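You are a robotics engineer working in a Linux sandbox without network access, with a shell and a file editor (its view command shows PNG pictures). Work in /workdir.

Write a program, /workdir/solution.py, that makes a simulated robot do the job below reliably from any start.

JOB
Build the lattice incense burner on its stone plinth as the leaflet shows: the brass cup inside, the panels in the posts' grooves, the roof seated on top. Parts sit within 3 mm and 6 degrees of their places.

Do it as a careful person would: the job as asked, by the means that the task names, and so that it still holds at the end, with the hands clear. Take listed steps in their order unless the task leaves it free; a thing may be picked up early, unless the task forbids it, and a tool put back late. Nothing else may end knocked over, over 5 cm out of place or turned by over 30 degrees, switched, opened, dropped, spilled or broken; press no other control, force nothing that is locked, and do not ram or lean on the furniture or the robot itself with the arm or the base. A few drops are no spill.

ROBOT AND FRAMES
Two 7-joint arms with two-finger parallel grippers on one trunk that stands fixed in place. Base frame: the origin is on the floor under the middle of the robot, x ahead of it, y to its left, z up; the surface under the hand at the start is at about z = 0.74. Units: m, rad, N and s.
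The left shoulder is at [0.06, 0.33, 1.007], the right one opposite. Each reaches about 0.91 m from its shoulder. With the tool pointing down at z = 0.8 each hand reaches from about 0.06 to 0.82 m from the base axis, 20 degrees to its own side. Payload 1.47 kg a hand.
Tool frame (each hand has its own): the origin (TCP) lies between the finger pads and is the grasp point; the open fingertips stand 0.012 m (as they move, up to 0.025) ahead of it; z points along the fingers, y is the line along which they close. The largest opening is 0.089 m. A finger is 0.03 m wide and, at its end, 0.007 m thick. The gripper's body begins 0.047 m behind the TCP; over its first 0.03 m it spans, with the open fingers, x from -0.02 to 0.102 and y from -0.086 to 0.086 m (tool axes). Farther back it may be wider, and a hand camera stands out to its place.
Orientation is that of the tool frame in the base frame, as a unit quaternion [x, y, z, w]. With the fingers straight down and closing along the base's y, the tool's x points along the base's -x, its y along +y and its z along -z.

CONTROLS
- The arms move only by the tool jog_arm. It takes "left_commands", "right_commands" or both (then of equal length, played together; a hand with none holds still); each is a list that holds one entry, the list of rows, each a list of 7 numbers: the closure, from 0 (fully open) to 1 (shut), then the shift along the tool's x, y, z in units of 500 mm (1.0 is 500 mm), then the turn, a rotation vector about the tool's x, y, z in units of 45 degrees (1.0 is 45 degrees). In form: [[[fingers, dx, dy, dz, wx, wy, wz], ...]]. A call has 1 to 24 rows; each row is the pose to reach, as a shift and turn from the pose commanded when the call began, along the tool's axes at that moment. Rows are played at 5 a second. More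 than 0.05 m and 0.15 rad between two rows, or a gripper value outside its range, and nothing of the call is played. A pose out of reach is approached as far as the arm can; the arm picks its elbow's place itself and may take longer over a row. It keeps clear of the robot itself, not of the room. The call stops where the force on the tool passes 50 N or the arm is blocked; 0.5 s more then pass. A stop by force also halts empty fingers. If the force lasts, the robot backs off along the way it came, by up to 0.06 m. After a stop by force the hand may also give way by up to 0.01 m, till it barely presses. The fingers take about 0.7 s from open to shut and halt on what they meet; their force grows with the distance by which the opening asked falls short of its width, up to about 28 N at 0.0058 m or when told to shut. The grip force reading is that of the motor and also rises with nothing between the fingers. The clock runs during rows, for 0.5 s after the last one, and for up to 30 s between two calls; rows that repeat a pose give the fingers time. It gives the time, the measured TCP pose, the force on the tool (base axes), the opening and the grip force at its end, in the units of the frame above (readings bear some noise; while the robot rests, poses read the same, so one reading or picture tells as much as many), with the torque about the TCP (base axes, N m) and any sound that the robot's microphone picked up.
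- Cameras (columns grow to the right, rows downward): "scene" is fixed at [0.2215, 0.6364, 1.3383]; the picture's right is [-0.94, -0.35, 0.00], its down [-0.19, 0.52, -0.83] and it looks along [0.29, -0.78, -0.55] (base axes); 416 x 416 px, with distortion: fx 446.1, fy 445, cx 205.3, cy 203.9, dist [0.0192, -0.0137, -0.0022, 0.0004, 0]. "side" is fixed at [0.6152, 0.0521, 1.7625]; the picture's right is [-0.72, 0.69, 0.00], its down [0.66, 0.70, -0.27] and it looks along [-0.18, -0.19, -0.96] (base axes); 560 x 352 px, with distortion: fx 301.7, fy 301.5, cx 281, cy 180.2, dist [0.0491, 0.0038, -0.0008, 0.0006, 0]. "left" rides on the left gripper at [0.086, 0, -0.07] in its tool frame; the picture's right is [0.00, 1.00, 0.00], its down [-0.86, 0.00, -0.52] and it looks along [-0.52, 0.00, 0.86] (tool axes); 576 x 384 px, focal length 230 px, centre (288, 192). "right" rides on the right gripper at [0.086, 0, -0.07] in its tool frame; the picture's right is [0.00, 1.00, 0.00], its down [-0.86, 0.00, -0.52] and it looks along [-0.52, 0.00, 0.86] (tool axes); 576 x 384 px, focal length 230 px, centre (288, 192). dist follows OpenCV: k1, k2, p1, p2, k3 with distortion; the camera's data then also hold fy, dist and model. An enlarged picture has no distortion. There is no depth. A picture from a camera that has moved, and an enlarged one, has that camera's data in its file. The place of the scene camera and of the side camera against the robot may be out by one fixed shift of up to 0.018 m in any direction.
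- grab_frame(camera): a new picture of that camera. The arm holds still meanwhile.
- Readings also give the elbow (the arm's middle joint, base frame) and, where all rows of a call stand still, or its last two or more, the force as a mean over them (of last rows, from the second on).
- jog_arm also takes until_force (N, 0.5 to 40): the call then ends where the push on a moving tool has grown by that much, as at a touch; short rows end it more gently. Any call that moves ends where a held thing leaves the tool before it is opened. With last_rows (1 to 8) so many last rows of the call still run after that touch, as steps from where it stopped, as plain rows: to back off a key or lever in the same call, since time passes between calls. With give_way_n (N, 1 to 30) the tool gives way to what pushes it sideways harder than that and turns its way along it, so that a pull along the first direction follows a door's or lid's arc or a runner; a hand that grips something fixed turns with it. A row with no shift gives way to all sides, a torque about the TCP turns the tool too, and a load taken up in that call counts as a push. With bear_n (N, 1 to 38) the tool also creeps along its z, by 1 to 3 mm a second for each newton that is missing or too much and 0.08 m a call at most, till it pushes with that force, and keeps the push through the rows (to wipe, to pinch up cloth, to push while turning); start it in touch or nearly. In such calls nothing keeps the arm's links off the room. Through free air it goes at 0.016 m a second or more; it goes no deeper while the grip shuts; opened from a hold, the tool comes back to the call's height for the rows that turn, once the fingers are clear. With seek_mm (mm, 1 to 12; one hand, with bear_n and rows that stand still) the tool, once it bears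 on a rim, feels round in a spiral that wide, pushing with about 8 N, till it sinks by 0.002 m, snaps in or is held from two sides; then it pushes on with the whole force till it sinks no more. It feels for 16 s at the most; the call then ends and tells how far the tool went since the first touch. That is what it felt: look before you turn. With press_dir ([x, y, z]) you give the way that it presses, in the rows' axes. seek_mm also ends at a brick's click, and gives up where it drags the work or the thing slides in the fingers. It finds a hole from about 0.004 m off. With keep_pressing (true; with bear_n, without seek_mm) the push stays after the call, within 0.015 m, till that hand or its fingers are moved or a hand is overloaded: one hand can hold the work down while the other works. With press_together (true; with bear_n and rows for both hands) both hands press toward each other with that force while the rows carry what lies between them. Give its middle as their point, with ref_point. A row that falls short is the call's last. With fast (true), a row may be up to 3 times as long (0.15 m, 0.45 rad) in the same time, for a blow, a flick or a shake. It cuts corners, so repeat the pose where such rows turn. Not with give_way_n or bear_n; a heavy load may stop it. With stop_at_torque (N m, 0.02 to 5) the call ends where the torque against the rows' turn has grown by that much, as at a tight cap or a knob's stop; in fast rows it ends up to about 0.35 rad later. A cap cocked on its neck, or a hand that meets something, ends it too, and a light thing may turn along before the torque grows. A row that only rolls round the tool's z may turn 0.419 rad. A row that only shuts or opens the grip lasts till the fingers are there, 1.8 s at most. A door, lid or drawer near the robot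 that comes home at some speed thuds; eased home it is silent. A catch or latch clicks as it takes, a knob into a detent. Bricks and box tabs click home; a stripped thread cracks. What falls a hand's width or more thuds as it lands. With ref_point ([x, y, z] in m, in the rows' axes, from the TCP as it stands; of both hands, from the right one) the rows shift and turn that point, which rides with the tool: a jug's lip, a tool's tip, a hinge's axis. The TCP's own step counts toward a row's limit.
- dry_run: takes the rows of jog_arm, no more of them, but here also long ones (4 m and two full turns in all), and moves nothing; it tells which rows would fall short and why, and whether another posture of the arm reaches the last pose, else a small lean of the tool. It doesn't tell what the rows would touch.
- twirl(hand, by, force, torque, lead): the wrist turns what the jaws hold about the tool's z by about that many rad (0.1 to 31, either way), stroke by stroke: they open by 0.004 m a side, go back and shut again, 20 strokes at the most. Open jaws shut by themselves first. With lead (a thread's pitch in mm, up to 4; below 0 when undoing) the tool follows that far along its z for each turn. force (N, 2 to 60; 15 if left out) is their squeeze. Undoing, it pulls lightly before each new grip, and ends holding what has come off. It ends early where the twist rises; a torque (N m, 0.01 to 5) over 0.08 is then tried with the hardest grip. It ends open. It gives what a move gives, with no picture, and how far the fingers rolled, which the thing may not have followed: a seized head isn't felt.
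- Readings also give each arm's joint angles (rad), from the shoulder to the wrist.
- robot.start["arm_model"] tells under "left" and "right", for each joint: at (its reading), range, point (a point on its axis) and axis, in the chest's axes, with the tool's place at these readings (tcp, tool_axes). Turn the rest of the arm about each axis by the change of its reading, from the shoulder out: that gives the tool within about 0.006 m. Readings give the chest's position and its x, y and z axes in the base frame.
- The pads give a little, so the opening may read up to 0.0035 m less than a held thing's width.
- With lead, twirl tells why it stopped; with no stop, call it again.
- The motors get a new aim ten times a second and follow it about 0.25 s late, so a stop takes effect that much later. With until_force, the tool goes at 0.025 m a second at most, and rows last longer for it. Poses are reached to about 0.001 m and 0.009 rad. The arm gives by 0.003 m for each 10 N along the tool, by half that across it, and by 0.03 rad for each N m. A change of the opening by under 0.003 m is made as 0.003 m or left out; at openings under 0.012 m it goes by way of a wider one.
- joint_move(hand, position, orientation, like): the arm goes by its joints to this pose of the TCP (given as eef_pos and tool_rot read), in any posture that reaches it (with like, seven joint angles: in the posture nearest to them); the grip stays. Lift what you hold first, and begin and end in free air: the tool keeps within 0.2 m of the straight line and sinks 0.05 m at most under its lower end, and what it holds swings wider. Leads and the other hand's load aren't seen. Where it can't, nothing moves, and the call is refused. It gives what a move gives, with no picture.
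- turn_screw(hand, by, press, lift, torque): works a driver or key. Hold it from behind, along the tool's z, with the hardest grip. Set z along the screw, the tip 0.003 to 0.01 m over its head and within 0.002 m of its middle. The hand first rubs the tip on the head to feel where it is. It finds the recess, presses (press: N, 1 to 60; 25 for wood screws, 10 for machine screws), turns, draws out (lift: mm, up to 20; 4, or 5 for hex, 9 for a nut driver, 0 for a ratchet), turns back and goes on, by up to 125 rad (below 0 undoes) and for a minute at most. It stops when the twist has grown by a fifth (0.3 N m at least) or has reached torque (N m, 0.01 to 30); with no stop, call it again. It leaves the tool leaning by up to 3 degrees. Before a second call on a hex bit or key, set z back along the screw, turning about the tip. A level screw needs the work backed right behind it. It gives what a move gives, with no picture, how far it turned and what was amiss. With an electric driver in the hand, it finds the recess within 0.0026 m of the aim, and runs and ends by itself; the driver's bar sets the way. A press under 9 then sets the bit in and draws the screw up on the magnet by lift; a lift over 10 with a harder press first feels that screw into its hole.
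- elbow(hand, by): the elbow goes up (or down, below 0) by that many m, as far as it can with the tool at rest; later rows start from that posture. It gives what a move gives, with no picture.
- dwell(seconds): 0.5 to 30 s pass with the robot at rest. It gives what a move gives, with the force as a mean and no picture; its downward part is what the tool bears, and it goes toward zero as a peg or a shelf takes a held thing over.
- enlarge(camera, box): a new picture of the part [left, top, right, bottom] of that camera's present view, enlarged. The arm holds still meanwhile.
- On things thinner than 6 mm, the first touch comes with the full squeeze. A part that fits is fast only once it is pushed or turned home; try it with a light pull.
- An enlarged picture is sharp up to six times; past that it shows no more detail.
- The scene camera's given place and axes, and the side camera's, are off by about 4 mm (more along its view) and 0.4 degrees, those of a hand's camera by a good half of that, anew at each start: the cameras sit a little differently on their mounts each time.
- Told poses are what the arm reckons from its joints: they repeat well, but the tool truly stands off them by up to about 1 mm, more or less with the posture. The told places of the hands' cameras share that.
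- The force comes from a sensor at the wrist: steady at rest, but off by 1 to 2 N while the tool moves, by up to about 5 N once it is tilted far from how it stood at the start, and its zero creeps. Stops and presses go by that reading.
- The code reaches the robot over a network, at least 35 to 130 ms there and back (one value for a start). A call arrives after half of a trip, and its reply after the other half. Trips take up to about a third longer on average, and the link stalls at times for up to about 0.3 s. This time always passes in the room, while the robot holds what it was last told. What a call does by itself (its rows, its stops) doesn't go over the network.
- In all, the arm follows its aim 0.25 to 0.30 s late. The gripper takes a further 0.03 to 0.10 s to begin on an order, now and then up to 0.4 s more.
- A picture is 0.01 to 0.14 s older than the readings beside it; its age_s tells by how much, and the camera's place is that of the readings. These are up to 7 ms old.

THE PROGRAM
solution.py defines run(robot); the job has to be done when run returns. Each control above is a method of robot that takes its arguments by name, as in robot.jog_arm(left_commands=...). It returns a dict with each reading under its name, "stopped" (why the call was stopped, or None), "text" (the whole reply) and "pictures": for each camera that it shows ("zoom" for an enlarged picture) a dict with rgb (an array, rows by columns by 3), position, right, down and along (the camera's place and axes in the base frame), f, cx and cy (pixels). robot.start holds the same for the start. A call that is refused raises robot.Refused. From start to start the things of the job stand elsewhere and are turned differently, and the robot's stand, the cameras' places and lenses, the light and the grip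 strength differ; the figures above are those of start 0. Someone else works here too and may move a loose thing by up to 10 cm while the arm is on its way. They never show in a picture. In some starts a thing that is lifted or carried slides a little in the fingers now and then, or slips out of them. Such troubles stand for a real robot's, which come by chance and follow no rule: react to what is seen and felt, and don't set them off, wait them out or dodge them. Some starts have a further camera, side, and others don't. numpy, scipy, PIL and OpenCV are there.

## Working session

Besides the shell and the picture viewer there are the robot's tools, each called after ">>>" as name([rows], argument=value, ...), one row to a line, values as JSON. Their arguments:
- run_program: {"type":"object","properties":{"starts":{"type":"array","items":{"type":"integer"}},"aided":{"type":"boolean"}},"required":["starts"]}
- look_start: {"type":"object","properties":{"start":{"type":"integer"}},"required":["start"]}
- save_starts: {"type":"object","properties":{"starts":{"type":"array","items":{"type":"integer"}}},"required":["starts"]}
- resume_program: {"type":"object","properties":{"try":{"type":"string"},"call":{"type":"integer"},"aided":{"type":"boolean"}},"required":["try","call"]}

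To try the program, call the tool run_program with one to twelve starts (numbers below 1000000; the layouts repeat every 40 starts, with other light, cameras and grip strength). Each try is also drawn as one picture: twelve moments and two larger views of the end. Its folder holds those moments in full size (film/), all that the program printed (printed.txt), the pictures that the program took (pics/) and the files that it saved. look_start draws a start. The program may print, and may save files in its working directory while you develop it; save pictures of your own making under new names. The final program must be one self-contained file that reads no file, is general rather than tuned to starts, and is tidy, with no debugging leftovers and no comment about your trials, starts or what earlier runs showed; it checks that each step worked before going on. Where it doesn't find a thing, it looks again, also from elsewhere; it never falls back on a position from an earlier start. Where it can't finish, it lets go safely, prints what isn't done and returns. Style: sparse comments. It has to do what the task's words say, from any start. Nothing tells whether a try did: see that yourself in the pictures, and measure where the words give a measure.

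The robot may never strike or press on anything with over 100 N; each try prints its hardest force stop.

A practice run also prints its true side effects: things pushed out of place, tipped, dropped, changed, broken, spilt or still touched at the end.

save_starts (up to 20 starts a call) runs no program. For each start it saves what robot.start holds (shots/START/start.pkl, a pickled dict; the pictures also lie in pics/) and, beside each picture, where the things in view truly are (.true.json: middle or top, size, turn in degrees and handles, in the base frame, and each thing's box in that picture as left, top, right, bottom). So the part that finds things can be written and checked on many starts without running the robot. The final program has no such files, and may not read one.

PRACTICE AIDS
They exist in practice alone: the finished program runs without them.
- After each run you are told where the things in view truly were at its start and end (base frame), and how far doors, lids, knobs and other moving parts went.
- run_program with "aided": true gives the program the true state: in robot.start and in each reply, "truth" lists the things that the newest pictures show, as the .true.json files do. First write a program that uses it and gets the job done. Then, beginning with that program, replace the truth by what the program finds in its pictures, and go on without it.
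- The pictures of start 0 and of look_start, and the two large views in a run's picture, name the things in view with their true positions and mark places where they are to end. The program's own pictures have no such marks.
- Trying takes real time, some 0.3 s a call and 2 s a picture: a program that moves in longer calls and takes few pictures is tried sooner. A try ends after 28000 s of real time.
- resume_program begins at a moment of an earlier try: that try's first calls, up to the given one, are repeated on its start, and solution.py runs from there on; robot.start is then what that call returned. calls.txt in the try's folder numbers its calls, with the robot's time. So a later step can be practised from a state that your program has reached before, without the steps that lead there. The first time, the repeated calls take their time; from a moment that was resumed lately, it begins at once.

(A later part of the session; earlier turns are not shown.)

```bash
cd /workdir; python3 -c "
import pickle,cv2,numpy as np
ims=[]
for s in [1,2,3,4,5,8,12,13]:
    d=pickle.load(open(f'shots/{s}/start.pkl','rb'))
    ims.append(d['pictures']['scene']['rgb'])
    print(s,[ (c,p['rgb'].shape,p['position'],round(p['f'])) for c,p in d['pictures'].items()])
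ims=[cv2.resize(i,(416,416)) for i in ims]
cv2.imwrite('pics/m.png',np.vstack([np.hstack(ims[:4]),np.hstack(ims[4:])])[:,:,::-1])
"
```

```text
1 [('scene', (416, 416, 3), array([-0.0478, -0.3077,  1.353 ]), 340), ('right', (384, 576, 3), array([ 0.2838, -0.1296,  1.1486]), 230), ('left', (384, 576, 3), array([0.2382, 0.6309, 1.154 ]), 230), ('side', (352, 560, 3), array([0.3034, 0.3225, 1.7981]), 430)]
2 [('scene', (416, 416, 3), array([ 0.6907, -0.7308,  1.952 ]), 542), ('right', (384, 576, 3), array([ 0.3625, -0.3243,  1.1241]), 230), ('left', (384, 576, 3), array([0.3701, 0.0815, 1.0712]), 230), ('side', (352, 560, 3), array([0.2511, 0.2374, 1.7851]), 324)]
3 [('scene', (416, 416, 3), array([ 0.5879, -0.5445,  1.5599]), 383), ('right', (384, 576, 3), array([ 0.3258, -0.2119,  1.1509]), 230), ('left', (384, 576, 3), array([0.3875, 0.6389, 1.0937]), 230), ('side', (352, 560, 3), array([0.1834, 0.323 , 1.8622]), 472)]
4 [('scene', (416, 416, 3), array([ 0.3783, -0.7825,  1.3623]), 458), ('right', (384, 576, 3), array([ 0.293 , -0.2658,  1.1495]), 230), ('left', (384, 576, 3), array([0.3518, 0.1501, 1.1246]), 230), ('side', (352, 560, 3), array([0.4747, 0.2716, 1.7536]), 321)]
5 [('scene', (416, 416, 3), array([ 0.2693, -0.781 ,  1.8247]), 567), ('right', (384, 576, 3), array([ 0.3524, -0.2571,  1.1393]), 230), ('left', (384, 576, 3), array([0.3961, 0.6274, 1.083 ]), 230), ('side', (352, 560, 3), array([0.2482, 0.0729, 1.8501]), 472)]
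8 [('scene', (416, 416, 3), array([ 0.7391, -0.8966,  1.4904]), 480), ('right', (384, 576, 3), array([ 0.4012, -0.6206,  1.057 ]), 230), ('left', (384, 576, 3), array([0.2901, 0.2698, 1.1636]), 230), ('side', (352, 560, 3), array([ 0.0803, -0.8606,  1.2746]), 472)]
12 [('scene', (416, 416, 3), array([ 0.3828, -0.5821,  1.3264]), 500), ('right', (384, 576, 3), array([ 0.3565, -0.1371,  1.1239]), 230), ('left', (384, 576, 3), array([0.3517, 0.3066, 1.0574]), 230), ('side', (352, 560, 3), array([0.3263, 0.2994, 1.6998]), 450)]
13 [('scene', (416, 416, 3), array([0.1145, 0.7384, 1.6842]), 561), ('right', (384, 576, 3), array([ 0.325 , -0.5231,  1.137 ]), 230), ('left', (384, 576, 3), array([0.1915, 0.6655, 1.1323]), 230), ('side', (352, 560, 3), array([0.2288, 0.0194, 1.9774]), 472)]
```

View /workdir/pics/m.png

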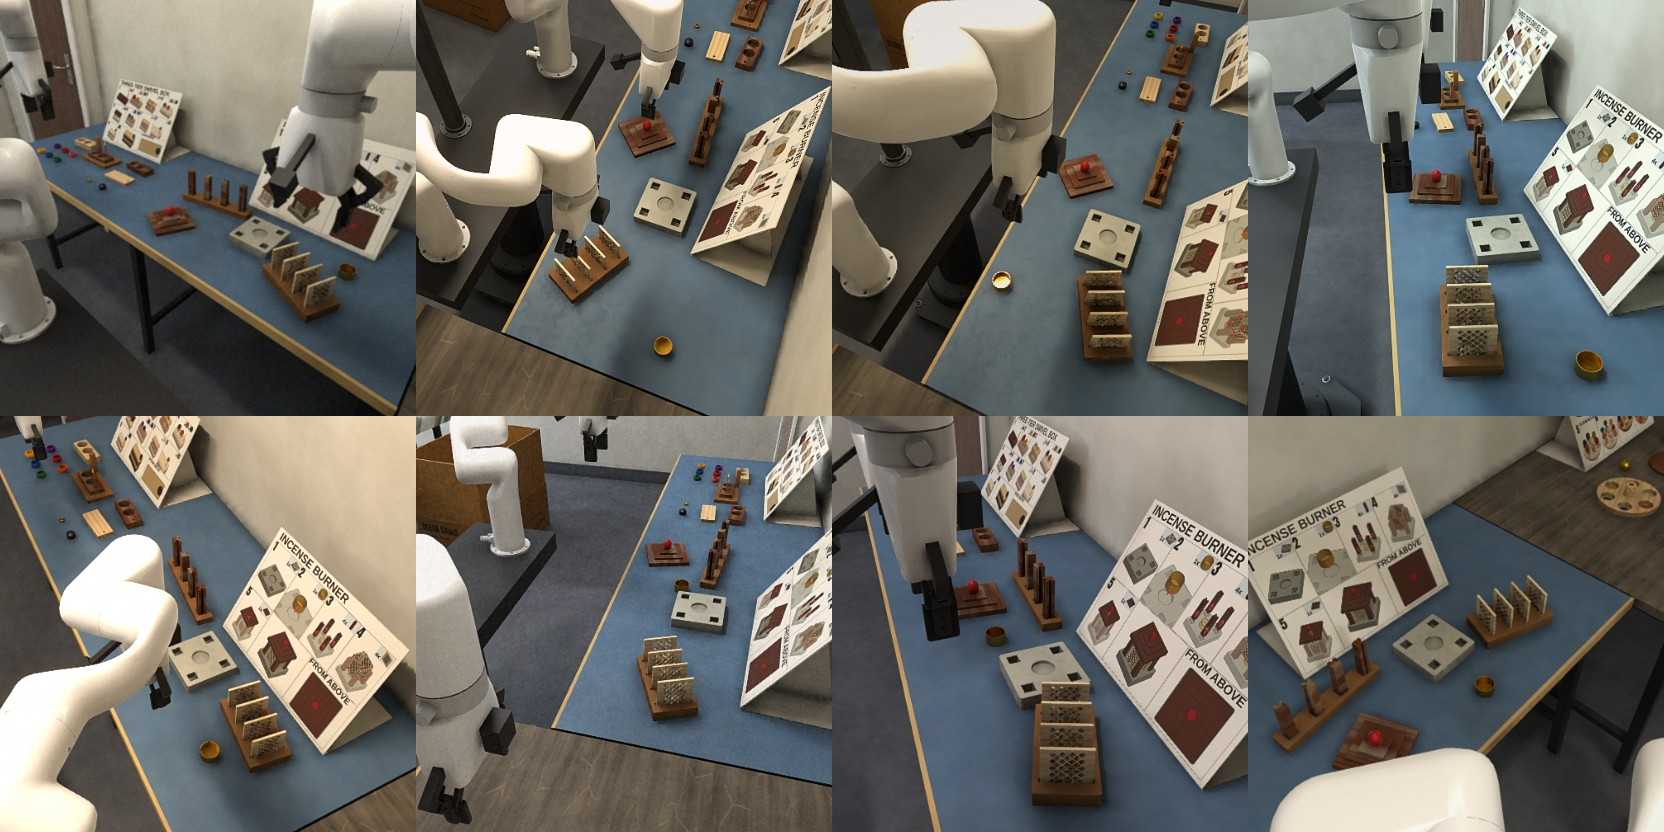

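```bash
cd /workdir; mkdir -p dev; cat > dev/base.py <<'E'
import numpy as np, cv2, pickle
from scipy.spatial.transform import Rotation as Rot

def down(yaw, tilt=0.0):
    """Tool orientation: fingers down, camera looking along the heading yaw; tilt raises the fingers toward it."""
    R0 = np.diag([-1.0, 1.0, -1.0])
    return Rot.from_euler('z', yaw).as_matrix() @ Rot.from_euler('y', -tilt).as_matrix() @ R0

class Arm:
    def __init__(s, robot, side):
        s.robot, s.side = robot, side
        s.grip = 0.0
        s.read(robot.start)
    def read(s, r):
        s.r = r
        s.p = np.array(r[s.side + '_eef_pos'], float)
        s.R = Rot.from_quat(r[s.side + '_tool_rot']).as_matrix()
        s.q = np.array(r[s.side + '_joint angles'])
        s.f = np.array(r[s.side + '_force'])
        s.opening = r[s.side + '_opening']
        return r
    def move(s, p, R=None, grip=None, step=0.045, **kw):
        p = np.array(p, float)
        R = s.R if R is None else R
        if grip is not None: s.grip = grip
        while True:
            d = s.R.T @ (p - s.p); w = Rot.from_matrix(s.R.T @ R).as_rotvec()
            n = max(1, int(np.ceil(max(np.linalg.norm(d) / step, np.linalg.norm(w) / 0.14))))
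            m = min(n, 24)
            rows = [[s.grip, *(d * k / n / 0.5), *(w * k / n / (np.pi / 4))] for k in range(1, m + 1)]
            r = s.read(s.robot.jog_arm(**{s.side + '_commands': [[list(map(float, x)) for x in rows]]}, **kw))
            if m == n or r['stopped']: return r
def save(name, pic):
    pickle.dump(pic, open(name + '.pkl', 'wb'))
    cv2.imwrite(name + '.png', pic['rgb'][:, :, ::-1])
def project(c, P):
    d = np.asarray(P) - c['position']
    z = d @ c['along']
    return np.stack([c['cx'] + c['f'] * (d @ c['right']) / z, c['cy'] + c['f'] * (d @ c['down']) / z], -1)
E
cat > dev/e1.py <<'E'
def zoom(robot, arm, P, size, name):
    c = robot.grab_frame(camera=arm.side)['pictures'][arm.side]
    u, v = project(c, P)
    z = (np.array(P) - c['position']) @ c['along']
    h = size / 2 * c['f'] / z
    r = robot.enlarge(camera=arm.side, box=[int(max(0,u - h)), int(max(0,v - h)), int(min(576,u + h)), int(min(384,v + h))])
    print(name, list(r['pictures']), {k:(v.shape if k=='rgb' else v) for k,v in r['pictures']['zoom'].items()}, r['time'])
    save(name, r['pictures']['zoom'])
def run(robot):
    L, R = Arm(robot, 'left'), Arm(robot, 'right')
    r = L.move([0.52, 0.04, 1.0], down(0, 0.35))
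    print(r['text'], list(r), list(r['pictures']))
    zoom(robot, L, [0.76, 0.04, 0.87], 0.45, 'leaf')
    for i, (y, z, x) in enumerate([(0.15, 0.92, .79), (-0.07, 0.92, .79), (0.15, 0.81, .73), (-0.07, 0.81, .73)]):
        zoom(robot, L, [x, y, z], 0.24, 'leaf%d' % i)
    r = L.move([0.56, 0.17, 0.92], down(0))
    print(r['text'])
    for i, p in enumerate([[0.603, 0.266], [0.607, 0.201], [0.611, 0.136], [0.615, 0.071]]):
        zoom(robot, L, [*p, 0.8], 0.12, 'post%d' % i)
    zoom(robot, L, [0.475, 0.125, 0.77], 0.19, 'roof')
    r = L.move([0.66, 0.17, 0.94], down(0))
    for i, p in enumerate([[0.603, 0.266], [0.607, 0.201], [0.611, 0.136], [0.615, 0.071]]):
        zoom(robot, L, [*p, 0.848], 0.06, 'posttop%d' % i)
    r = L.move([0.56, -0.04, 0.88], down(0))
    zoom(robot, L, [0.54, -0.04, 0.768], 0.17, 'plinth')
    r = L.move([0.45, 0.15, 1.0], down(0))
    r = R.move([0.47, -0.3, 0.90], down(0))
    zoom(robot, R, [0.497, -0.275, 0.78], 0.24, 'panels')
    r = R.move([0.46, -0.43, 0.84], down(0))
    zoom(robot, R, [0.465, -0.431, 0.752], 0.07, 'cup')
    print(r['text'])
E
cat dev/base.py dev/e1.py > solution.py
```

```text
(no output)
```

>>> run_program(starts=[0], aided=true)

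```text
start 0: the program crashed; ended at 1 s after 3 calls; force stops 0; side effects: none; picture: runs/003_start0/film.png
truly, at the start (base frame, m): brass ash cup middle [0.465, -0.431, 0.752], turned 90.0 degrees; grooved post middle [0.603, 0.266, 0.797], turned -86.0 degrees; grooved post middle [0.607, 0.201, 0.797], turned 4.0 degrees; grooved post middle [0.611, 0.136, 0.797], turned -86.0 degrees; grooved post middle [0.615, 0.071, 0.797], turned -176.0 degrees; lattice panel middle [0.535, -0.221, 0.787], turned -35.0 degrees; lattice panel middle [0.509, -0.257, 0.787], turned -35.0 degrees; lattice panel middle [0.484, -0.293, 0.787], turned -35.0 degrees; lattice panel middle [0.459, -0.329, 0.787], turned -35.0 degrees; stepped roof middle [0.475, 0.125, 0.769], turned -111.0 degrees; panel holder middle [0.497, -0.275, 0.753], turned -125.0 degrees; stone plinth middle [0.54, -0.04, 0.754], turned -90.0 degrees; post holder middle [0.609, 0.169, 0.75], turned -86.0 degrees; leaflet middle [0.777, 0.039, 0.873], turned -88.0 degrees
truly, at the end (base frame, m): brass ash cup middle [0.465, -0.431, 0.752], turned 90.0 degrees; grooved post middle [0.603, 0.266, 0.797], turned -86.0 degrees; grooved post middle [0.607, 0.201, 0.797], turned 4.0 degrees; grooved post middle [0.611, 0.136, 0.797], turned -86.0 degrees; grooved post middle [0.615, 0.071, 0.797], turned -176.0 degrees; lattice panel middle [0.535, -0.221, 0.787], turned -35.0 degrees; lattice panel middle [0.509, -0.257, 0.787], turned -35.0 degrees; lattice panel middle [0.484, -0.293, 0.787], turned -35.0 degrees; lattice panel middle [0.459, -0.329, 0.787], turned -35.0 degrees; stepped roof middle [0.475, 0.125, 0.769], turned -111.0 degrees; stone plinth middle [0.54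, -0.04, 0.754], turned -90.0 degrees; panel holder middle [0.497, -0.275, 0.753], turned -125.0 degrees; post holder middle [0.609, 0.169, 0.75], turned -86.0 degrees; leaflet middle [0.777, 0.039, 0.873], turned -88.0 degrees
time: 1.2
left_eef_pos: [0.5203, 0.0398, 1.0007]
left_tool_rot: [-0.001, 0.985, -0.001, 0.172]
left_force: [0.2, -0.2, 0.3]
left_moment: [0.02, 0.02, -0.01]
left_opening: 0.0888
left_grip_force: 0.1
left_joint angles: [0.257, 0.033, 0.375, 2.002, -0.286, 0.845, -2.347]
left_elbow: [0.1122, 0.2969, 1.2979]
right_eef_pos: [0.4366, -0.2767, 1.0401]
right_tool_rot: [-0.001, 1.0, -0.001, 0.0]
right_force: [-0.1, 0.0, 0.2]
right_moment: [0.0, -0.01, 0.0]
right_opening: 0.0888
right_grip_force: 0.1
right_joint angles: [1.548, -0.833, -0.984, 2.117, -0.665, 1.573, -2.388]
right_elbow: [0.099, -0.528, 1.2259]
left joints allow a turn about the tool's z of: [0.698, -5.411]
chest position: [-0.0001, -0.0, 1.007]
chest axes: [[1.0, 0.0, 0.0001], [0.0, 1.0, 0.0], [-0.0001, 0.0, 1.0]] ['stopped', 'text', 'time', 'left_eef_pos', 'left_tool_rot', 'left_force', 'left_moment', 'left_opening', 'left_grip_force', 'left_joint angles', 'left_elbow', 'right_eef_pos', 'right_tool_rot', 'right_force', 'right_moment', 'right_opening', 'right_grip_force', 'right_joint angles', 'right_elbow', "left joints allow a turn about the tool's z of", 'chest position', 'chest axes', 'truth', 'pictures'] []
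Traceback (most recent call last):
  File "solution.py", line 52, in run
    zoom(robot, L, [0.76, 0.04, 0.87], 0.45, 'leaf')
    ~~~~^^^^^^^^^^^^^^^^^^^^^^^^^^^^^^^^^^^^^^^^^^^^
  File "solution.py", line 46, in zoom
    print(name, list(r['pictures']), {k:(v.shape if k=='rgb' else v) for k,v in r['pictures']['zoom'].items()}, r['time'])
                                                                                                                ~^^^^^^^^
KeyError: 'time'
```

```bash
cd /workdir; sed -i "s/, r\['time'\])/, list(r), r['text'][:300])/" dev/e1.py; cat dev/base.py dev/e1.py > solution.py
```

```text
(no output)
```

>>> run_program(starts=[0], aided=true)

```text
start 0: the program ran to its end; ended at 14 s after 41 calls; force stops 0; side effects: none; picture: runs/004_start0/film.png
truly, at the start (base frame, m): brass ash cup middle [0.465, -0.431, 0.752], turned 90.0 degrees; grooved post middle [0.603, 0.266, 0.797], turned -86.0 degrees; grooved post middle [0.607, 0.201, 0.797], turned 4.0 degrees; grooved post middle [0.611, 0.136, 0.797], turned -86.0 degrees; grooved post middle [0.615, 0.071, 0.797], turned -176.0 degrees; lattice panel middle [0.535, -0.221, 0.787], turned -35.0 degrees; lattice panel middle [0.509, -0.257, 0.787], turned -35.0 degrees; lattice panel middle [0.484, -0.293, 0.787], turned -35.0 degrees; lattice panel middle [0.459, -0.329, 0.787], turned -35.0 degrees; stepped roof middle [0.475, 0.125, 0.769], turned -111.0 degrees; panel holder middle [0.497, -0.275, 0.753], turned -125.0 degrees; stone plinth middle [0.54, -0.04, 0.754], turned -90.0 degrees; post holder middle [0.609, 0.169, 0.75], turned -86.0 degrees; leaflet middle [0.777, 0.039, 0.873], turned -88.0 degrees
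truly, at the end (base frame, m): brass ash cup middle [0.465, -0.431, 0.752], turned 90.0 degrees; grooved post middle [0.603, 0.266, 0.797], turned -86.0 degrees; grooved post middle [0.607, 0.201, 0.797], turned 4.0 degrees; grooved post middle [0.611, 0.136, 0.797], turned -86.0 degrees; grooved post middle [0.615, 0.071, 0.797], turned -176.0 degrees; lattice panel middle [0.535, -0.221, 0.787], turned -35.0 degrees; lattice panel middle [0.509, -0.257, 0.787], turned -35.0 degrees; lattice panel middle [0.484, -0.293, 0.787], turned -35.0 degrees; lattice panel middle [0.459, -0.329, 0.787], turned -35.0 degrees; stepped roof middle [0.475, 0.125, 0.769], turned -111.0 degrees; panel holder middle [0.497, -0.275, 0.753], turned -125.0 degrees; post holder middle [0.609, 0.169, 0.75], turned -86.0 degrees; stone plinth middle [0.54, -0.04, 0.754], turned -90.0 degrees; leaflet middle [0.777, 0.039, 0.873], turned -88.0 degrees; carousel disc middle [0.527, -0.84, 0.765], turned -70.0 degrees
wn', 'truth', 'pictures'] 4.36 times; it has an f, cx and cy of its own
posttop3 ['zoom'] {'position': array([0.5739, 0.1704, 1.0094]), 'right': array([ 0.0062,  1.    , -0.0049]), 'down': array([ 0.8561, -0.0029,  0.5168]), 'along': array([ 0.5168, -0.0074, -0.8561]), 'f': 1026.7, 'cx': 922.0, 'cy': 500.1, 'age_s': 0.035, 'rgb': (384, 576, 3)} ['stopped', 'text', '4.47 times; it has an f, cx and cy of its own', 'truth', 'pictures'] 4.47 times; it has an f, cx and cy of its own
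plinth ['zoom'] {'position': array([ 0.4752, -0.0403,  0.9489]), 'right': array([-0.0034,  1.    , -0.    ]), 'down': array([0.8545, 0.003 , 0.5194]), 'along': array([ 0.5194,  0.0018, -0.8545]), 'f': 424.5, 'cx': 288.9, 'cy': 280.6, 'age_s': 0.043, 'rgb': (384, 576, 3)} ['stopped', 'text', '1.85 times; it has an f, cx and cy of its own', 'truth', 'pictures'] 1.85 times; it has an f, cx and cy of its own
panels ['zoom'] {'position': array([ 0.3844, -0.3004,  0.9699]), 'right': array([ 7.0e-04,  1.0e+00, -2.1e-03]), 'down': array([8.566e-01, 5.000e-04, 5.158e-01]), 'along': array([ 0.5158, -0.0022, -0.8567]), 'f': 353.2, 'cx': 248.1, 'cy': 195.1, 'age_s': 0.049, 'rgb': (384, 576, 3)} ['stopped', 'text', '1.54 times; it has an f, cx and cy of its own', 'truth', 'pictures'] 1.54 times; it has an f, cx and cy of its own
cup ['zoom'] {'position': array([ 0.3731, -0.4299,  0.9097]), 'right': array([0.0081, 1.    , 0.0046]), 'down': array([ 0.852 , -0.0092,  0.5234]), 'along': array([ 5.234e-01, -3.000e-04, -8.520e-01]), 'f': 1003.4, 'cx': 296.7, 'cy': 218.2, 'age_s': 0.038, 'rgb': (384, 576, 3)} ['stopped', 'text', '4.36 times; it has an f, cx and cy of its own', 'truth', 'pictures'] 4.36 times; it has an f, cx and cy of its own
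time: 13.9
left_eef_pos: [0.4504, 0.1491, 1.0008]
left_tool_rot: [0.003, 1.0, 0.002, -0.002]
left_force: [0.3, 0.0, 0.2]
left_moment: [0.0, 0.04, 0.0]
left_opening: 0.0888
left_grip_force: 0.0
left_joint angles: [0.134, -0.154, 0.283, 2.101, 0.044, 1.192, -2.749]
left_elbow: [0.0629, 0.3149, 1.3041]
right_eef_pos: [0.4597, -0.43, 0.8403]
right_tool_rot: [0.003, 1.0, 0.004, 0.004]
right_force: [-0.1, 0.1, 0.5]
right_moment: [-0.02, -0.02, 0.0]
right_opening: 0.0888
right_grip_force: 0.1
right_joint angles: [1.393, -0.96, -1.513, 2.344, -1.072, 1.185, -2.621]
right_elbow: [0.0691, -0.5738, 1.1782]
right joints allow a turn about the tool's z of: [6.283, -0.524]
chest position: [0.0, -0.0, 1.007]
chest axes: [[1.0, -0.0001, 0.0], [0.0001, 1.0, 0.0], [0.0, 0.0, 1.0]]
```

```bash
cd /workdir; ls runs/004_start0 runs/004_start0/*/ | head -120; cat runs/004_start0/calls.txt | head -20
```

```text
runs/004_start0:
calls.txt
cup.pkl
cup.png
film
film.png
leaf.pkl
leaf.png
leaf0.pkl
leaf0.png
leaf1.pkl
leaf1.png
leaf2.pkl
leaf2.png
leaf3.pkl
leaf3.png
panels.pkl
panels.png
pics
plinth.pkl
plinth.png
post0.pkl
post0.png
post1.pkl
post1.png
post2.pkl
post2.png
post3.pkl
post3.png
posttop0.pkl
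posttop0.png
posttop1.pkl
posttop1.png
posttop2.pkl
posttop2.png
posttop3.pkl
posttop3.png
printed.txt
roof.pkl
roof.png
solution.py

runs/004_start0/film/:
00_0s.png
01_0s.png
02_5s.png
03_5s.png
04_5s.png
05_5s.png
06_11s.png
07_11s.png
08_11s.png
09_11s.png
10_14s.png
11_14s.png

runs/004_start0/pics/:
000_left.json
000_left.png
000_right.json
000_right.png
000_scene.json
000_scene.png
000_side.json
000_side.png
002_left.json
002_left.png
003_zoom.json
003_zoom.png
004_left.json
004_left.png
005_zoom.json
005_zoom.png
006_left.json
006_left.png
007_zoom.json
007_zoom.png
008_left.json
008_left.png
009_zoom.json
009_zoom.png
010_left.json
010_left.png
011_zoom.json
011_zoom.png
013_left.json
013_left.png
014_zoom.json
014_zoom.png
015_left.json
015_left.png
016_zoom.json
016_zoom.png
017_left.json
017_left.png
018_zoom.json
018_zoom.png
019_left.json
019_left.png
020_zoom.json
020_zoom.png
021_left.json
021_left.png
022_zoom.json
022_zoom.png
025_left.json
025_left.png
026_zoom.json
026_zoom.png
027_left.json
027_left.png
028_zoom.json
028_zoom.png
029_left.json
029_left.png
030_zoom.json
030_zoom.png
031_left.json
031_left.png
032_zoom.json
1 1.2 s jog_arm
2 1.3 s grab_frame
3 1.3 s enlarge
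4 1.4 s grab_frame
5 1.4 s enlarge
6 1.5 s grab_frame
7 1.6 s enlarge
8 1.7 s grab_frame
9 1.7 s enlarge
10 1.8 s grab_frame
11 1.8 s enlarge
12 3.4 s jog_arm
13 3.5 s grab_frame
14 3.5 s enlarge
15 3.6 s grab_frame
16 3.6 s enlarge
17 3.7 s grab_frame
18 3.8 s enlarge
19 3.9 s grab_frame
20 3.9 s enlarge
```

```bash
cd /workdir; cat > dev/mont.py <<'E'
import sys,cv2,numpy as np
# usage: mont.py out cols scale files...
out,cols,sc=sys.argv[1],int(sys.argv[2]),float(sys.argv[3])
ims=[cv2.imread(f) for f in sys.argv[4:]]
h=max(i.shape[0] for i in ims);w=max(i.shape[1] for i in ims)
o=[]
for f,i in zip(sys.argv[4:],ims):
    c=np.zeros((h,w,3),np.uint8);c[:i.shape[0],:i.shape[1]]=i
    c=cv2.resize(c,None,fx=sc,fy=sc,interpolation=cv2.INTER_CUBIC if sc>1 else cv2.INTER_AREA)
    cv2.putText(c,f.split('/')[-1][:-4],(3,12),0,0.4,(0,255,255),1)
    o.append(c)
while len(o)%cols:o.append(o[0]*0)
cv2.imwrite(out,np.vstack([np.hstack(o[i:i+cols]) for i in range(0,len(o),cols)]))
E
cd runs/004_start0; python3 -c "
import cv2
for i in ['',0,1,2,3]:
    a=cv2.imread(f'leaf{i}.png');cv2.imwrite(f'leafr{i}.png',a[::-1,::-1])
"; python3 ../../dev/mont.py ../../pics/m.png 2 1.4 leafr0.png leafr1.png leafr2.png leafr3.png;  python3 ../../dev/mont.py ../../pics/m2.png 3 1 post?.png posttop?.png roof.png plinth.png panels.png cup.png
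```

```text
(no output)
```

View /workdir/pics/m.png

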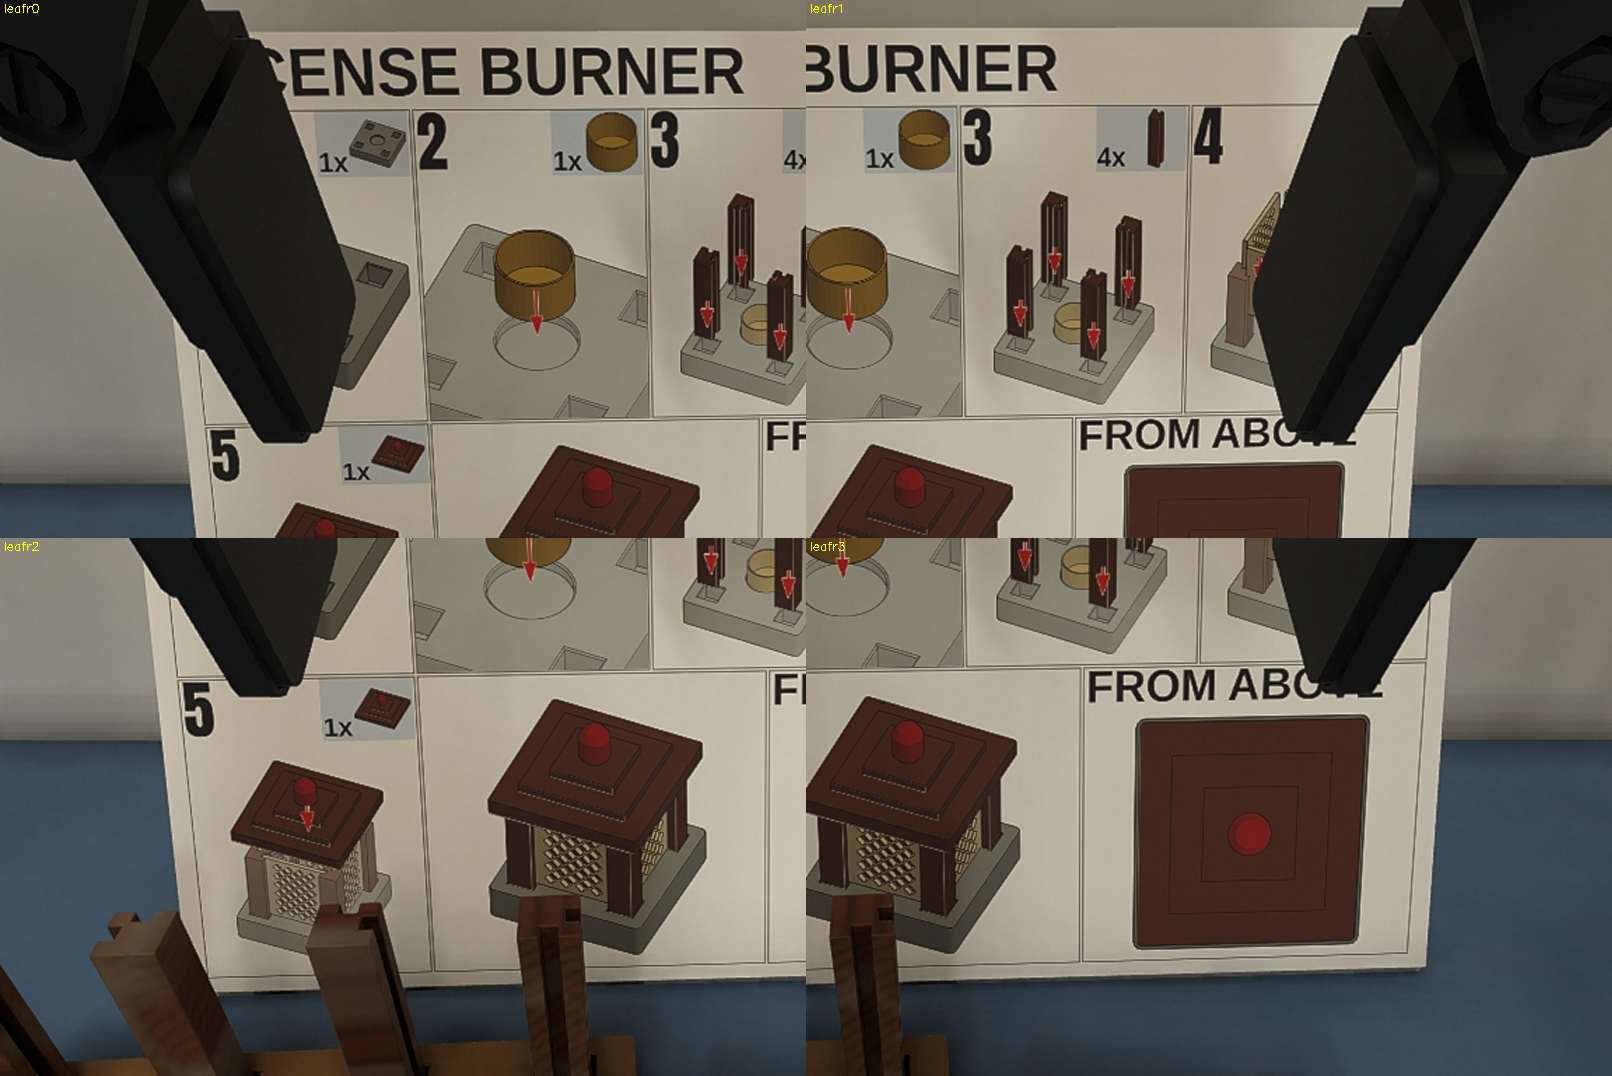

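View /workdir/pics/m2.png

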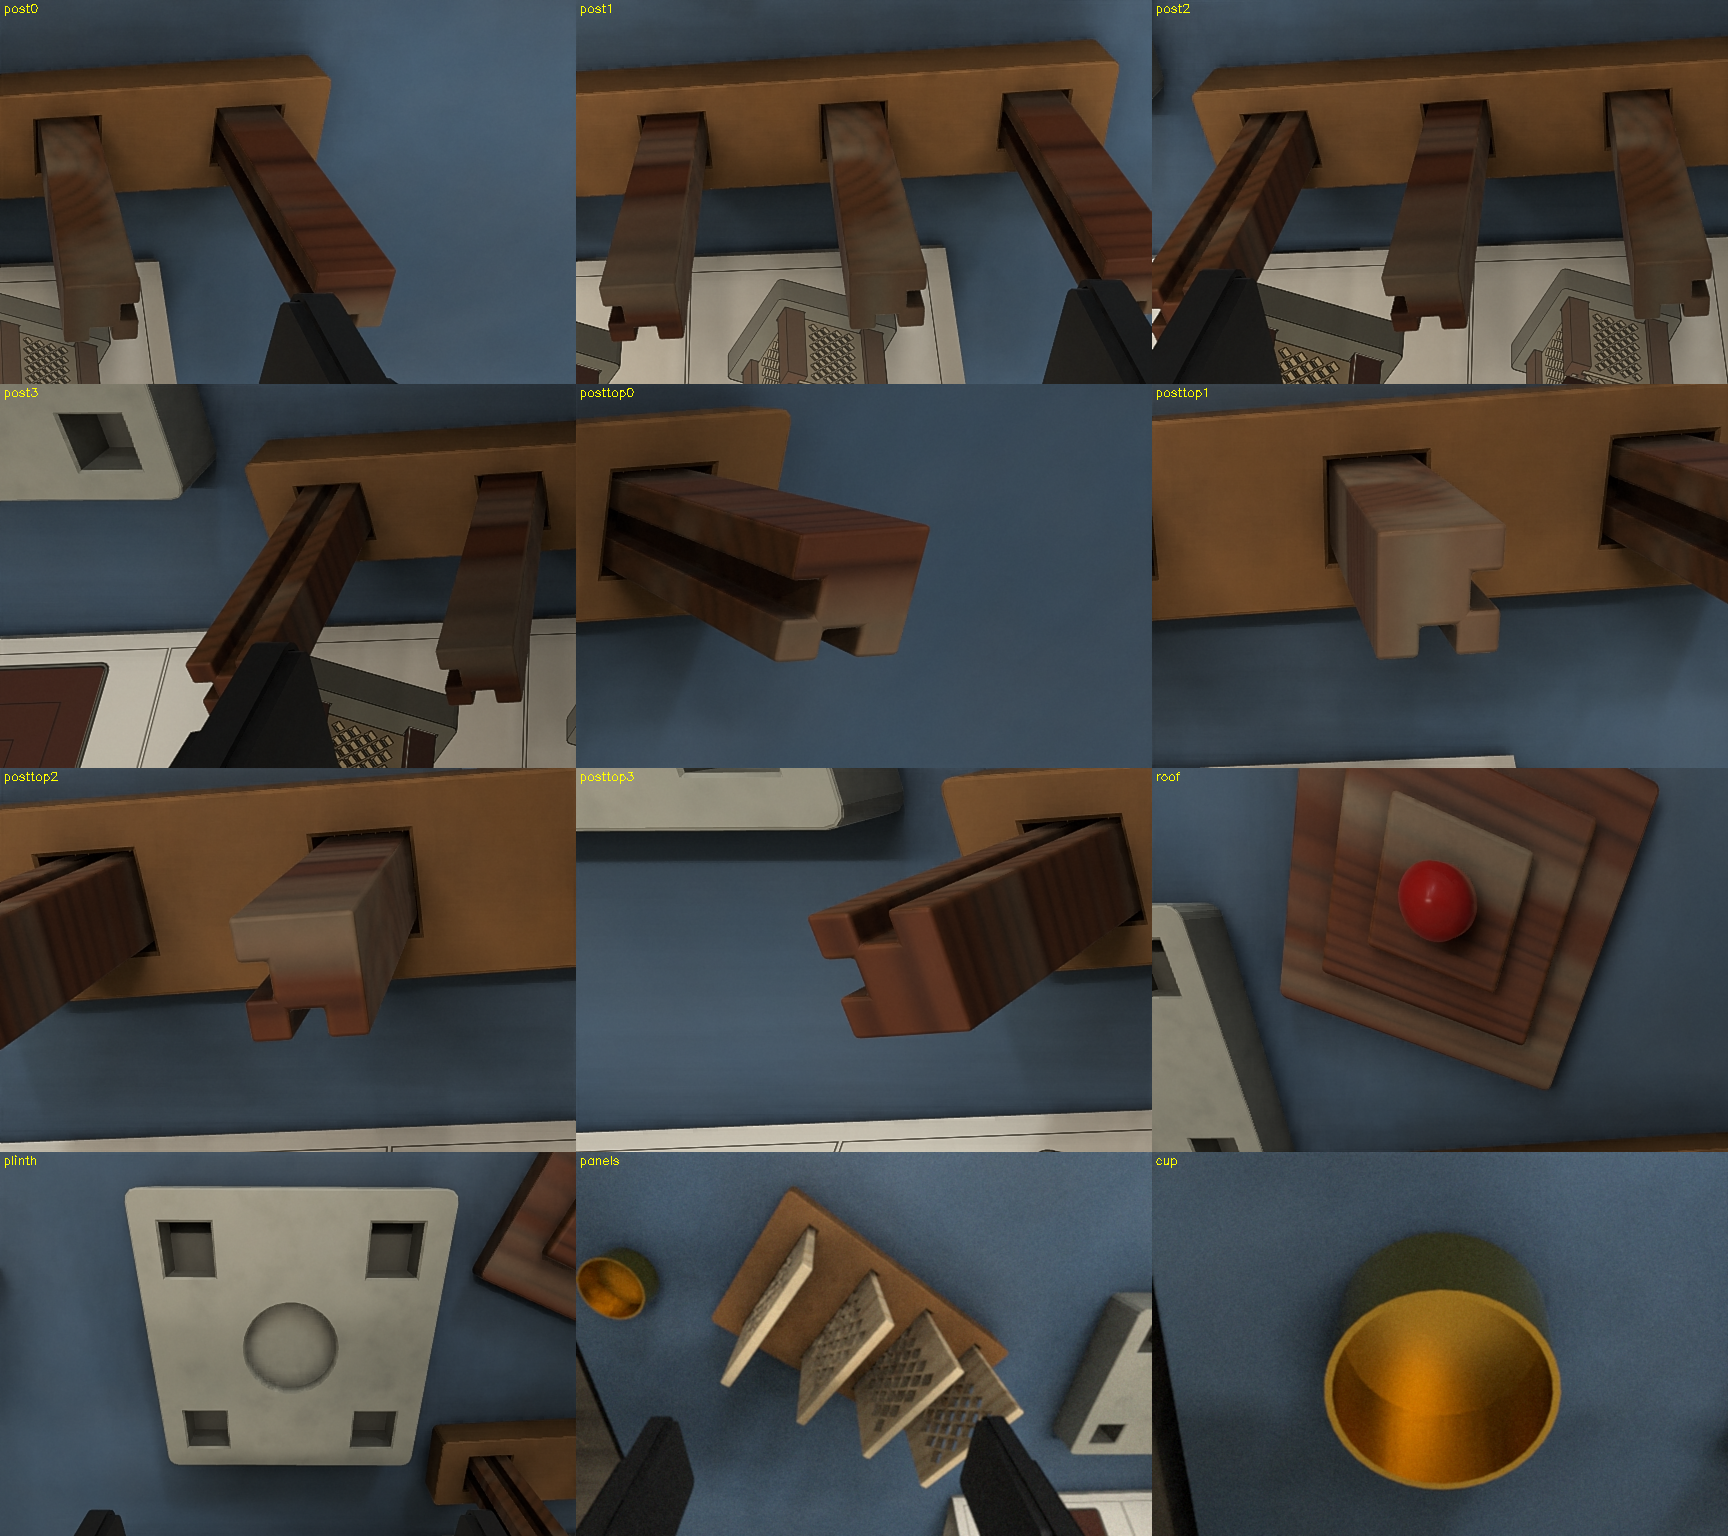

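```bash
cd /workdir; python3 -c "
import pickle,numpy as np
np.set_printoptions(precision=2,suppress=True,linewidth=200)
for s in [1,3,8,13,16,22,31]:
    d=pickle.load(open(f'shots/{s}/start.pkl','rb'))
    for a in ['left','right']: print(s,a,np.array(d[a+'_eef_pos']),np.array(d[a+'_tool_rot']),np.array(d[a+'_joint angles']),np.array(d[a+'_elbow']))
rots=[ (pickle.load(open(f'shots/{s}/start.pkl','rb'))[a+'_tool_rot']) for s in range(40) for a in ['left','right']]
print(np.abs(np.array(rots)).min(0),np.abs(np.array(rots)).max(0))
"
cat > dev/e2.py <<'E'
def zoom(robot, arm, P, size, name):
    Rm = arm.R
    c = dict(position=arm.p + Rm @ [0.086, 0, -0.07], right=Rm[:, 1], down=Rm @ [-0.8557, 0, -0.5175], along=Rm @ [-0.5175, 0, 0.8557], f=229.9, cx=288, cy=192)
    u, v = project(c, P)
    z = (np.array(P) - c['position']) @ c['along']
    h = max(32, size / 2 * c['f'] / z)
    h = min(h, 191)
    u = np.clip(u, 1.5 * h, 576 - 1.5 * h); v = np.clip(v, h, 384 - h)
    r = robot.enlarge(camera=arm.side, box=[int(u - 1.5 * h), int(v - h), int(u + 1.5 * h), int(v + h)])
    pic = r['pictures']['zoom']; pic['tcp'] = arm.p; pic['R'] = arm.R; pic['opening'] = arm.opening
    save(name, pic)
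def say(n, a): print(n, a.r['stopped'], a.p, a.q, a.f, a.opening, a.r[a.side + '_grip_force'])
def run(robot):
    L, R = Arm(robot, 'left'), Arm(robot, 'right')
    L.move([0.52, -0.05, 1.0], down(0, 0.35))
    zoom(robot, L, [0.81, -0.12, 0.92], 0.13, 'leaf4')
    L.move([0.52, 0.08, 1.0], down(0, 0.35))
    zoom(robot, L, [0.81, 0.15, 0.92], 0.13, 'leaf1')
    L.move([0.50, 0.0, 1.0], down(np.pi/2))
    L.move([0.50, -0.04, 0.95], down(np.pi, -0.4)); say('a', L)
    zoom(robot, L, [0.54, -0.04, 0.768], 0.7, 'survey')
    L.move([0.49, -0.04, 0.82], down(np.pi, -0.4)); say('b', L)
    zoom(robot, L, [0.54, -0.04, 0.768], 0.15, 'plinth')
    for i, (a, b) in enumerate([(1, 1), (1, -1)]):
        zoom(robot, L, [0.54 + 0.042 * a, -0.04 + 0.042 * b, 0.768], 0.03, 'sock%d' % i)
    zoom(robot, L, [0.54, -0.04, 0.768], 0.05, 'recess')
    L.move([0.49, -0.04, 0.9], down(np.pi, -0.4))
    L.move([0.56, 0.2, 0.88], down(np.pi, -0.4)); say('c', L)
    zoom(robot, L, [0.607, 0.201, 0.848], 0.03, 'posttop')
    r = robot.dry_run(left_commands=[[[0, 0.2, 0, 0.3, 0, 0, 0], [0, 0.4, 0, 0.5, 0, 0, 0], [0, 0.4, 0, 0.5, 0, 0, 4.0]]])
    print(r)
    R.move([0.35, -0.5, 1.05], down(0))
    L.move([0.47, -0.1, 0.93], down(np.pi, -0.4)); say('d', L)
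    Rp = down(np.radians(180 - 35), -0.4)
    L.move([0.50, -0.2, 0.87], Rp); say('e', L)
    zoom(robot, L, [0.535, -0.221, 0.829], 0.06, 'paneltop')
    L.move([0.535, -0.221, 0.87], Rp, grip=0.75); say('f', L)
    L.move([0.535, -0.221, 0.818], Rp, until_force=5); say('g', L)
    zoom(robot, L, L.p, 0.1, 'pregrip')
    L.move(L.p, Rp, grip=1); say('h', L)
    L.move(L.p + [0, 0, 0.12], Rp); say('i', L)
    zoom(robot, L, L.p - [0, 0, 0.04], 0.15, 'heldpanel')
    L.move([0.45, -0.1, 0.98], down(np.pi, -0.4)); say('j', L)
    R.move([0.42, -0.25, 0.96], down(0.4, 0.0))
    R.move([0.45, -0.22, 0.96], down(0.9, 0.0)); say('k', R)
    zoom(robot, R, L.p - [0, 0, 0.03], 0.12, 'panelside')
    zoom(robot, R, L.p - [0.03, 0, 0.07], 0.03, 'panelcorner')
    zoom(robot, R, L.p + [0, 0, 0.05], 0.3, 'hand')
E
cat dev/base.py dev/e2.py > solution.py
```

```text
1 left [0.32 0.63 1.08] [0. 1. 0. 0.] [-0.99 -0.27  0.12  1.98  0.03  1.43  2.26] [0.05 0.3  1.3 ]
1 right [ 0.37 -0.13  1.08] [ 0.  1.  0. -0.] [ 1.06 -0.41 -0.39  2.09 -0.15  1.44 -2.42] [ 0.04 -0.4   1.3 ]
3 left [0.47 0.64 1.02] [0. 1. 0. 0.] [-0.42  0.13 -0.23  1.72  0.03  1.29  2.48] [0.14 0.38 1.29]
3 right [ 0.41 -0.21  1.08] [-0.  1. -0.  0.] [ 1.38 -0.58 -0.78  2.06 -0.4   1.52 -2.43] [ 0.07 -0.46  1.27]
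8 left [0.38 0.27 1.09] [-0.  1.  0.  0.] [ 1.1  -0.7  -0.61  2.15 -0.38  1.6  -2.54] [0.02 0.48 1.26]
8 right [ 0.49 -0.62  0.99] [0. 1. 0. 0.] [-0.54  0.14 -0.06  1.81  0.01  1.19  2.54] [ 0.14 -0.38  1.29]
13 left [0.28 0.67 1.06] [-0.  1.  0. -0.] [-0.2  -0.36 -0.67  2.04 -0.22  1.39  2.35] [-0.01  0.35  1.3 ]
13 right [ 0.41 -0.52  1.07] [0. 1. 0. 0.] [-1.22 -0.34  0.6   2.03  0.19  1.4   2.46] [ 0.07 -0.27  1.3 ]
16 left [0.41 0.33 1.09] [-0.  1. -0.  0.] [ 1.34 -0.85 -0.83  2.05 -0.6   1.72 -2.52] [0.05 0.53 1.23]
16 right [ 0.52 -0.08  1.06] [0. 1. 0. 0.] [ 0.14  0.15  0.4   1.61 -0.06  1.39 -2.6 ] [ 0.15 -0.3   1.29]
22 left [0.32 0.63 0.99] [0. 1. 0. 0.] [-0.38 -0.27 -0.44  2.23 -0.12  1.16  2.39] [0.02 0.34 1.3 ]
22 right [ 0.47 -0.64  1.05] [ 0.  1. -0.  0.] [ 0.17  0.19 -0.9   1.66  0.15  1.36  2.39] [ 0.15 -0.35  1.29]
31 left [0.58 0.33 1.01] [-0.  1. -0.  0.] [ 2.   -0.91 -1.43  1.67 -0.89  1.61 -2.54] [0.2  0.51 1.19]
31 right [ 0.44 -0.14  0.99] [0. 1. 0. 0.] [ 1.28 -0.23 -0.76  2.15 -0.17  1.17 -2.54] [ 0.09 -0.37  1.3 ]
[0. 1. 0. 0.] [0. 1. 0. 0.]
```

>>> run_program(starts=[0])

```text
start 0: the program ran to its end; ended at 35 s after 32 calls; force stops 0; side effects: ib panel0 is still touched; picture: runs/005_start0/film.png
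truly, at the start (base frame, m): brass ash cup middle [0.465, -0.431, 0.752], turned 90.0 degrees; grooved post middle [0.603, 0.266, 0.797], turned -86.0 degrees; grooved post middle [0.607, 0.201, 0.797], turned 4.0 degrees; grooved post middle [0.611, 0.136, 0.797], turned -86.0 degrees; grooved post middle [0.615, 0.071, 0.797], turned -176.0 degrees; lattice panel middle [0.535, -0.221, 0.787], turned -35.0 degrees; lattice panel middle [0.509, -0.257, 0.787], turned -35.0 degrees; lattice panel middle [0.484, -0.293, 0.787], turned -35.0 degrees; lattice panel middle [0.459, -0.329, 0.787], turned -35.0 degrees; stepped roof middle [0.475, 0.125, 0.769], turned -111.0 degrees; panel holder middle [0.497, -0.275, 0.753], turned -125.0 degrees; stone plinth middle [0.54, -0.04, 0.754], turned -90.0 degrees; post holder middle [0.609, 0.169, 0.75], turned -86.0 degrees; leaflet middle [0.777, 0.039, 0.873], turned -88.0 degrees
truly, at the end (base frame, m): brass ash cup middle [0.465, -0.431, 0.752], turned 90.0 degrees; grooved post middle [0.603, 0.266, 0.797], turned -86.0 degrees; grooved post middle [0.607, 0.201, 0.797], turned 4.0 degrees; grooved post middle [0.611, 0.136, 0.797], turned -86.0 degrees; grooved post middle [0.615, 0.071, 0.797], turned -176.0 degrees; lattice panel middle [0.449, -0.101, 0.949], turned 0.0 degrees; lattice panel middle [0.509, -0.257, 0.787], turned -35.0 degrees; lattice panel middle [0.483, -0.293, 0.787], turned -35.0 degrees; lattice panel middle [0.458, -0.329, 0.787], turned -35.0 degrees; stepped roof middle [0.475, 0.125, 0.769], turned -111.0 degrees; panel holder middle [0.496, -0.275, 0.753], turned -125.0 degrees; stone plinth middle [0.54, -0.04, 0.754], turned -90.0 degrees; leaflet middle [0.777, 0.039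, 0.873], turned -88.0 degrees; post holder middle [0.609, 0.169, 0.75], turned -86.0 degrees
a None [ 0.5007 -0.0401  0.9499] [ 0.604  0.187  0.185  1.963 -0.468  0.756  1.082] [ 0.8 -0.3 -0.1] 0.0888 0.0
b None [ 0.4892 -0.0398  0.8197] [ 0.661  0.387  0.098  2.079 -0.71   0.476  1.354] [ 0.5  0.  -0.2] 0.0888 0.0
c None [0.5608 0.1992 0.8792] [ 0.257  0.086  0.003  2.36  -0.318  0.321  0.536] [ 0.5 -0.5 -0.2] 0.0888 0.0
{'stopped': None, 'text': 'every row is in reach', 'every row is in reach': '', 'pictures': {}}
d None [ 0.4723 -0.0991  0.929 ] [ 0.681  0.3    0.234  1.864 -0.541  0.803  1.248] [ 0.6 -0.4 -0.3] 0.0888 0.2
e None [ 0.4977 -0.201   0.8712] [ 0.606  0.628  0.358  1.616 -0.553  0.595  0.653] [ 0.4 -0.3  0.1] 0.0888 0.1
f None [ 0.5354 -0.2203  0.8696] [ 0.625  0.766  0.351  1.389 -0.532  0.684  0.585] [ 0.4 -0.2 -0.3] 0.0228 0.0
g None [ 0.5352 -0.2219  0.818 ] [ 0.649  0.845  0.305  1.401 -0.569  0.59   0.627] [ 0.3 -0.1 -0.2] 0.0228 0.1
h None [ 0.5355 -0.2213  0.819 ] [ 0.648  0.84   0.305  1.41  -0.571  0.579  0.628] [1.1 0.7 1.9] 0.0048 26.8
i None [ 0.5342 -0.2217  0.9379] [ 0.625  0.691  0.377  1.319 -0.469  0.82   0.527] [ 0.1 -0.1 -0.3] 0.0048 26.8
j None [ 0.4497 -0.1008  0.9807] [ 0.698  0.204  0.262  1.845 -0.487  0.916  1.216] [ 0.1  0.1 -0.6] 0.0048 26.5
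k None [ 0.4511 -0.2203  0.9598] [ 1.868 -1.011 -1.196  2.194 -0.908  1.518 -3.035] [ 0.1  0.  -0.1] 0.0888 0.0
```

```bash
cd /workdir/runs/005_start0; python3 ../../dev/mont.py ../../pics/m.png 3 1 leaf4.png leaf1.png survey.png plinth.png sock0.png sock1.png recess.png posttop.png paneltop.png pregrip.png heldpanel.png panelside.png panelcorner.png hand.png
```

```text
(no output)
```

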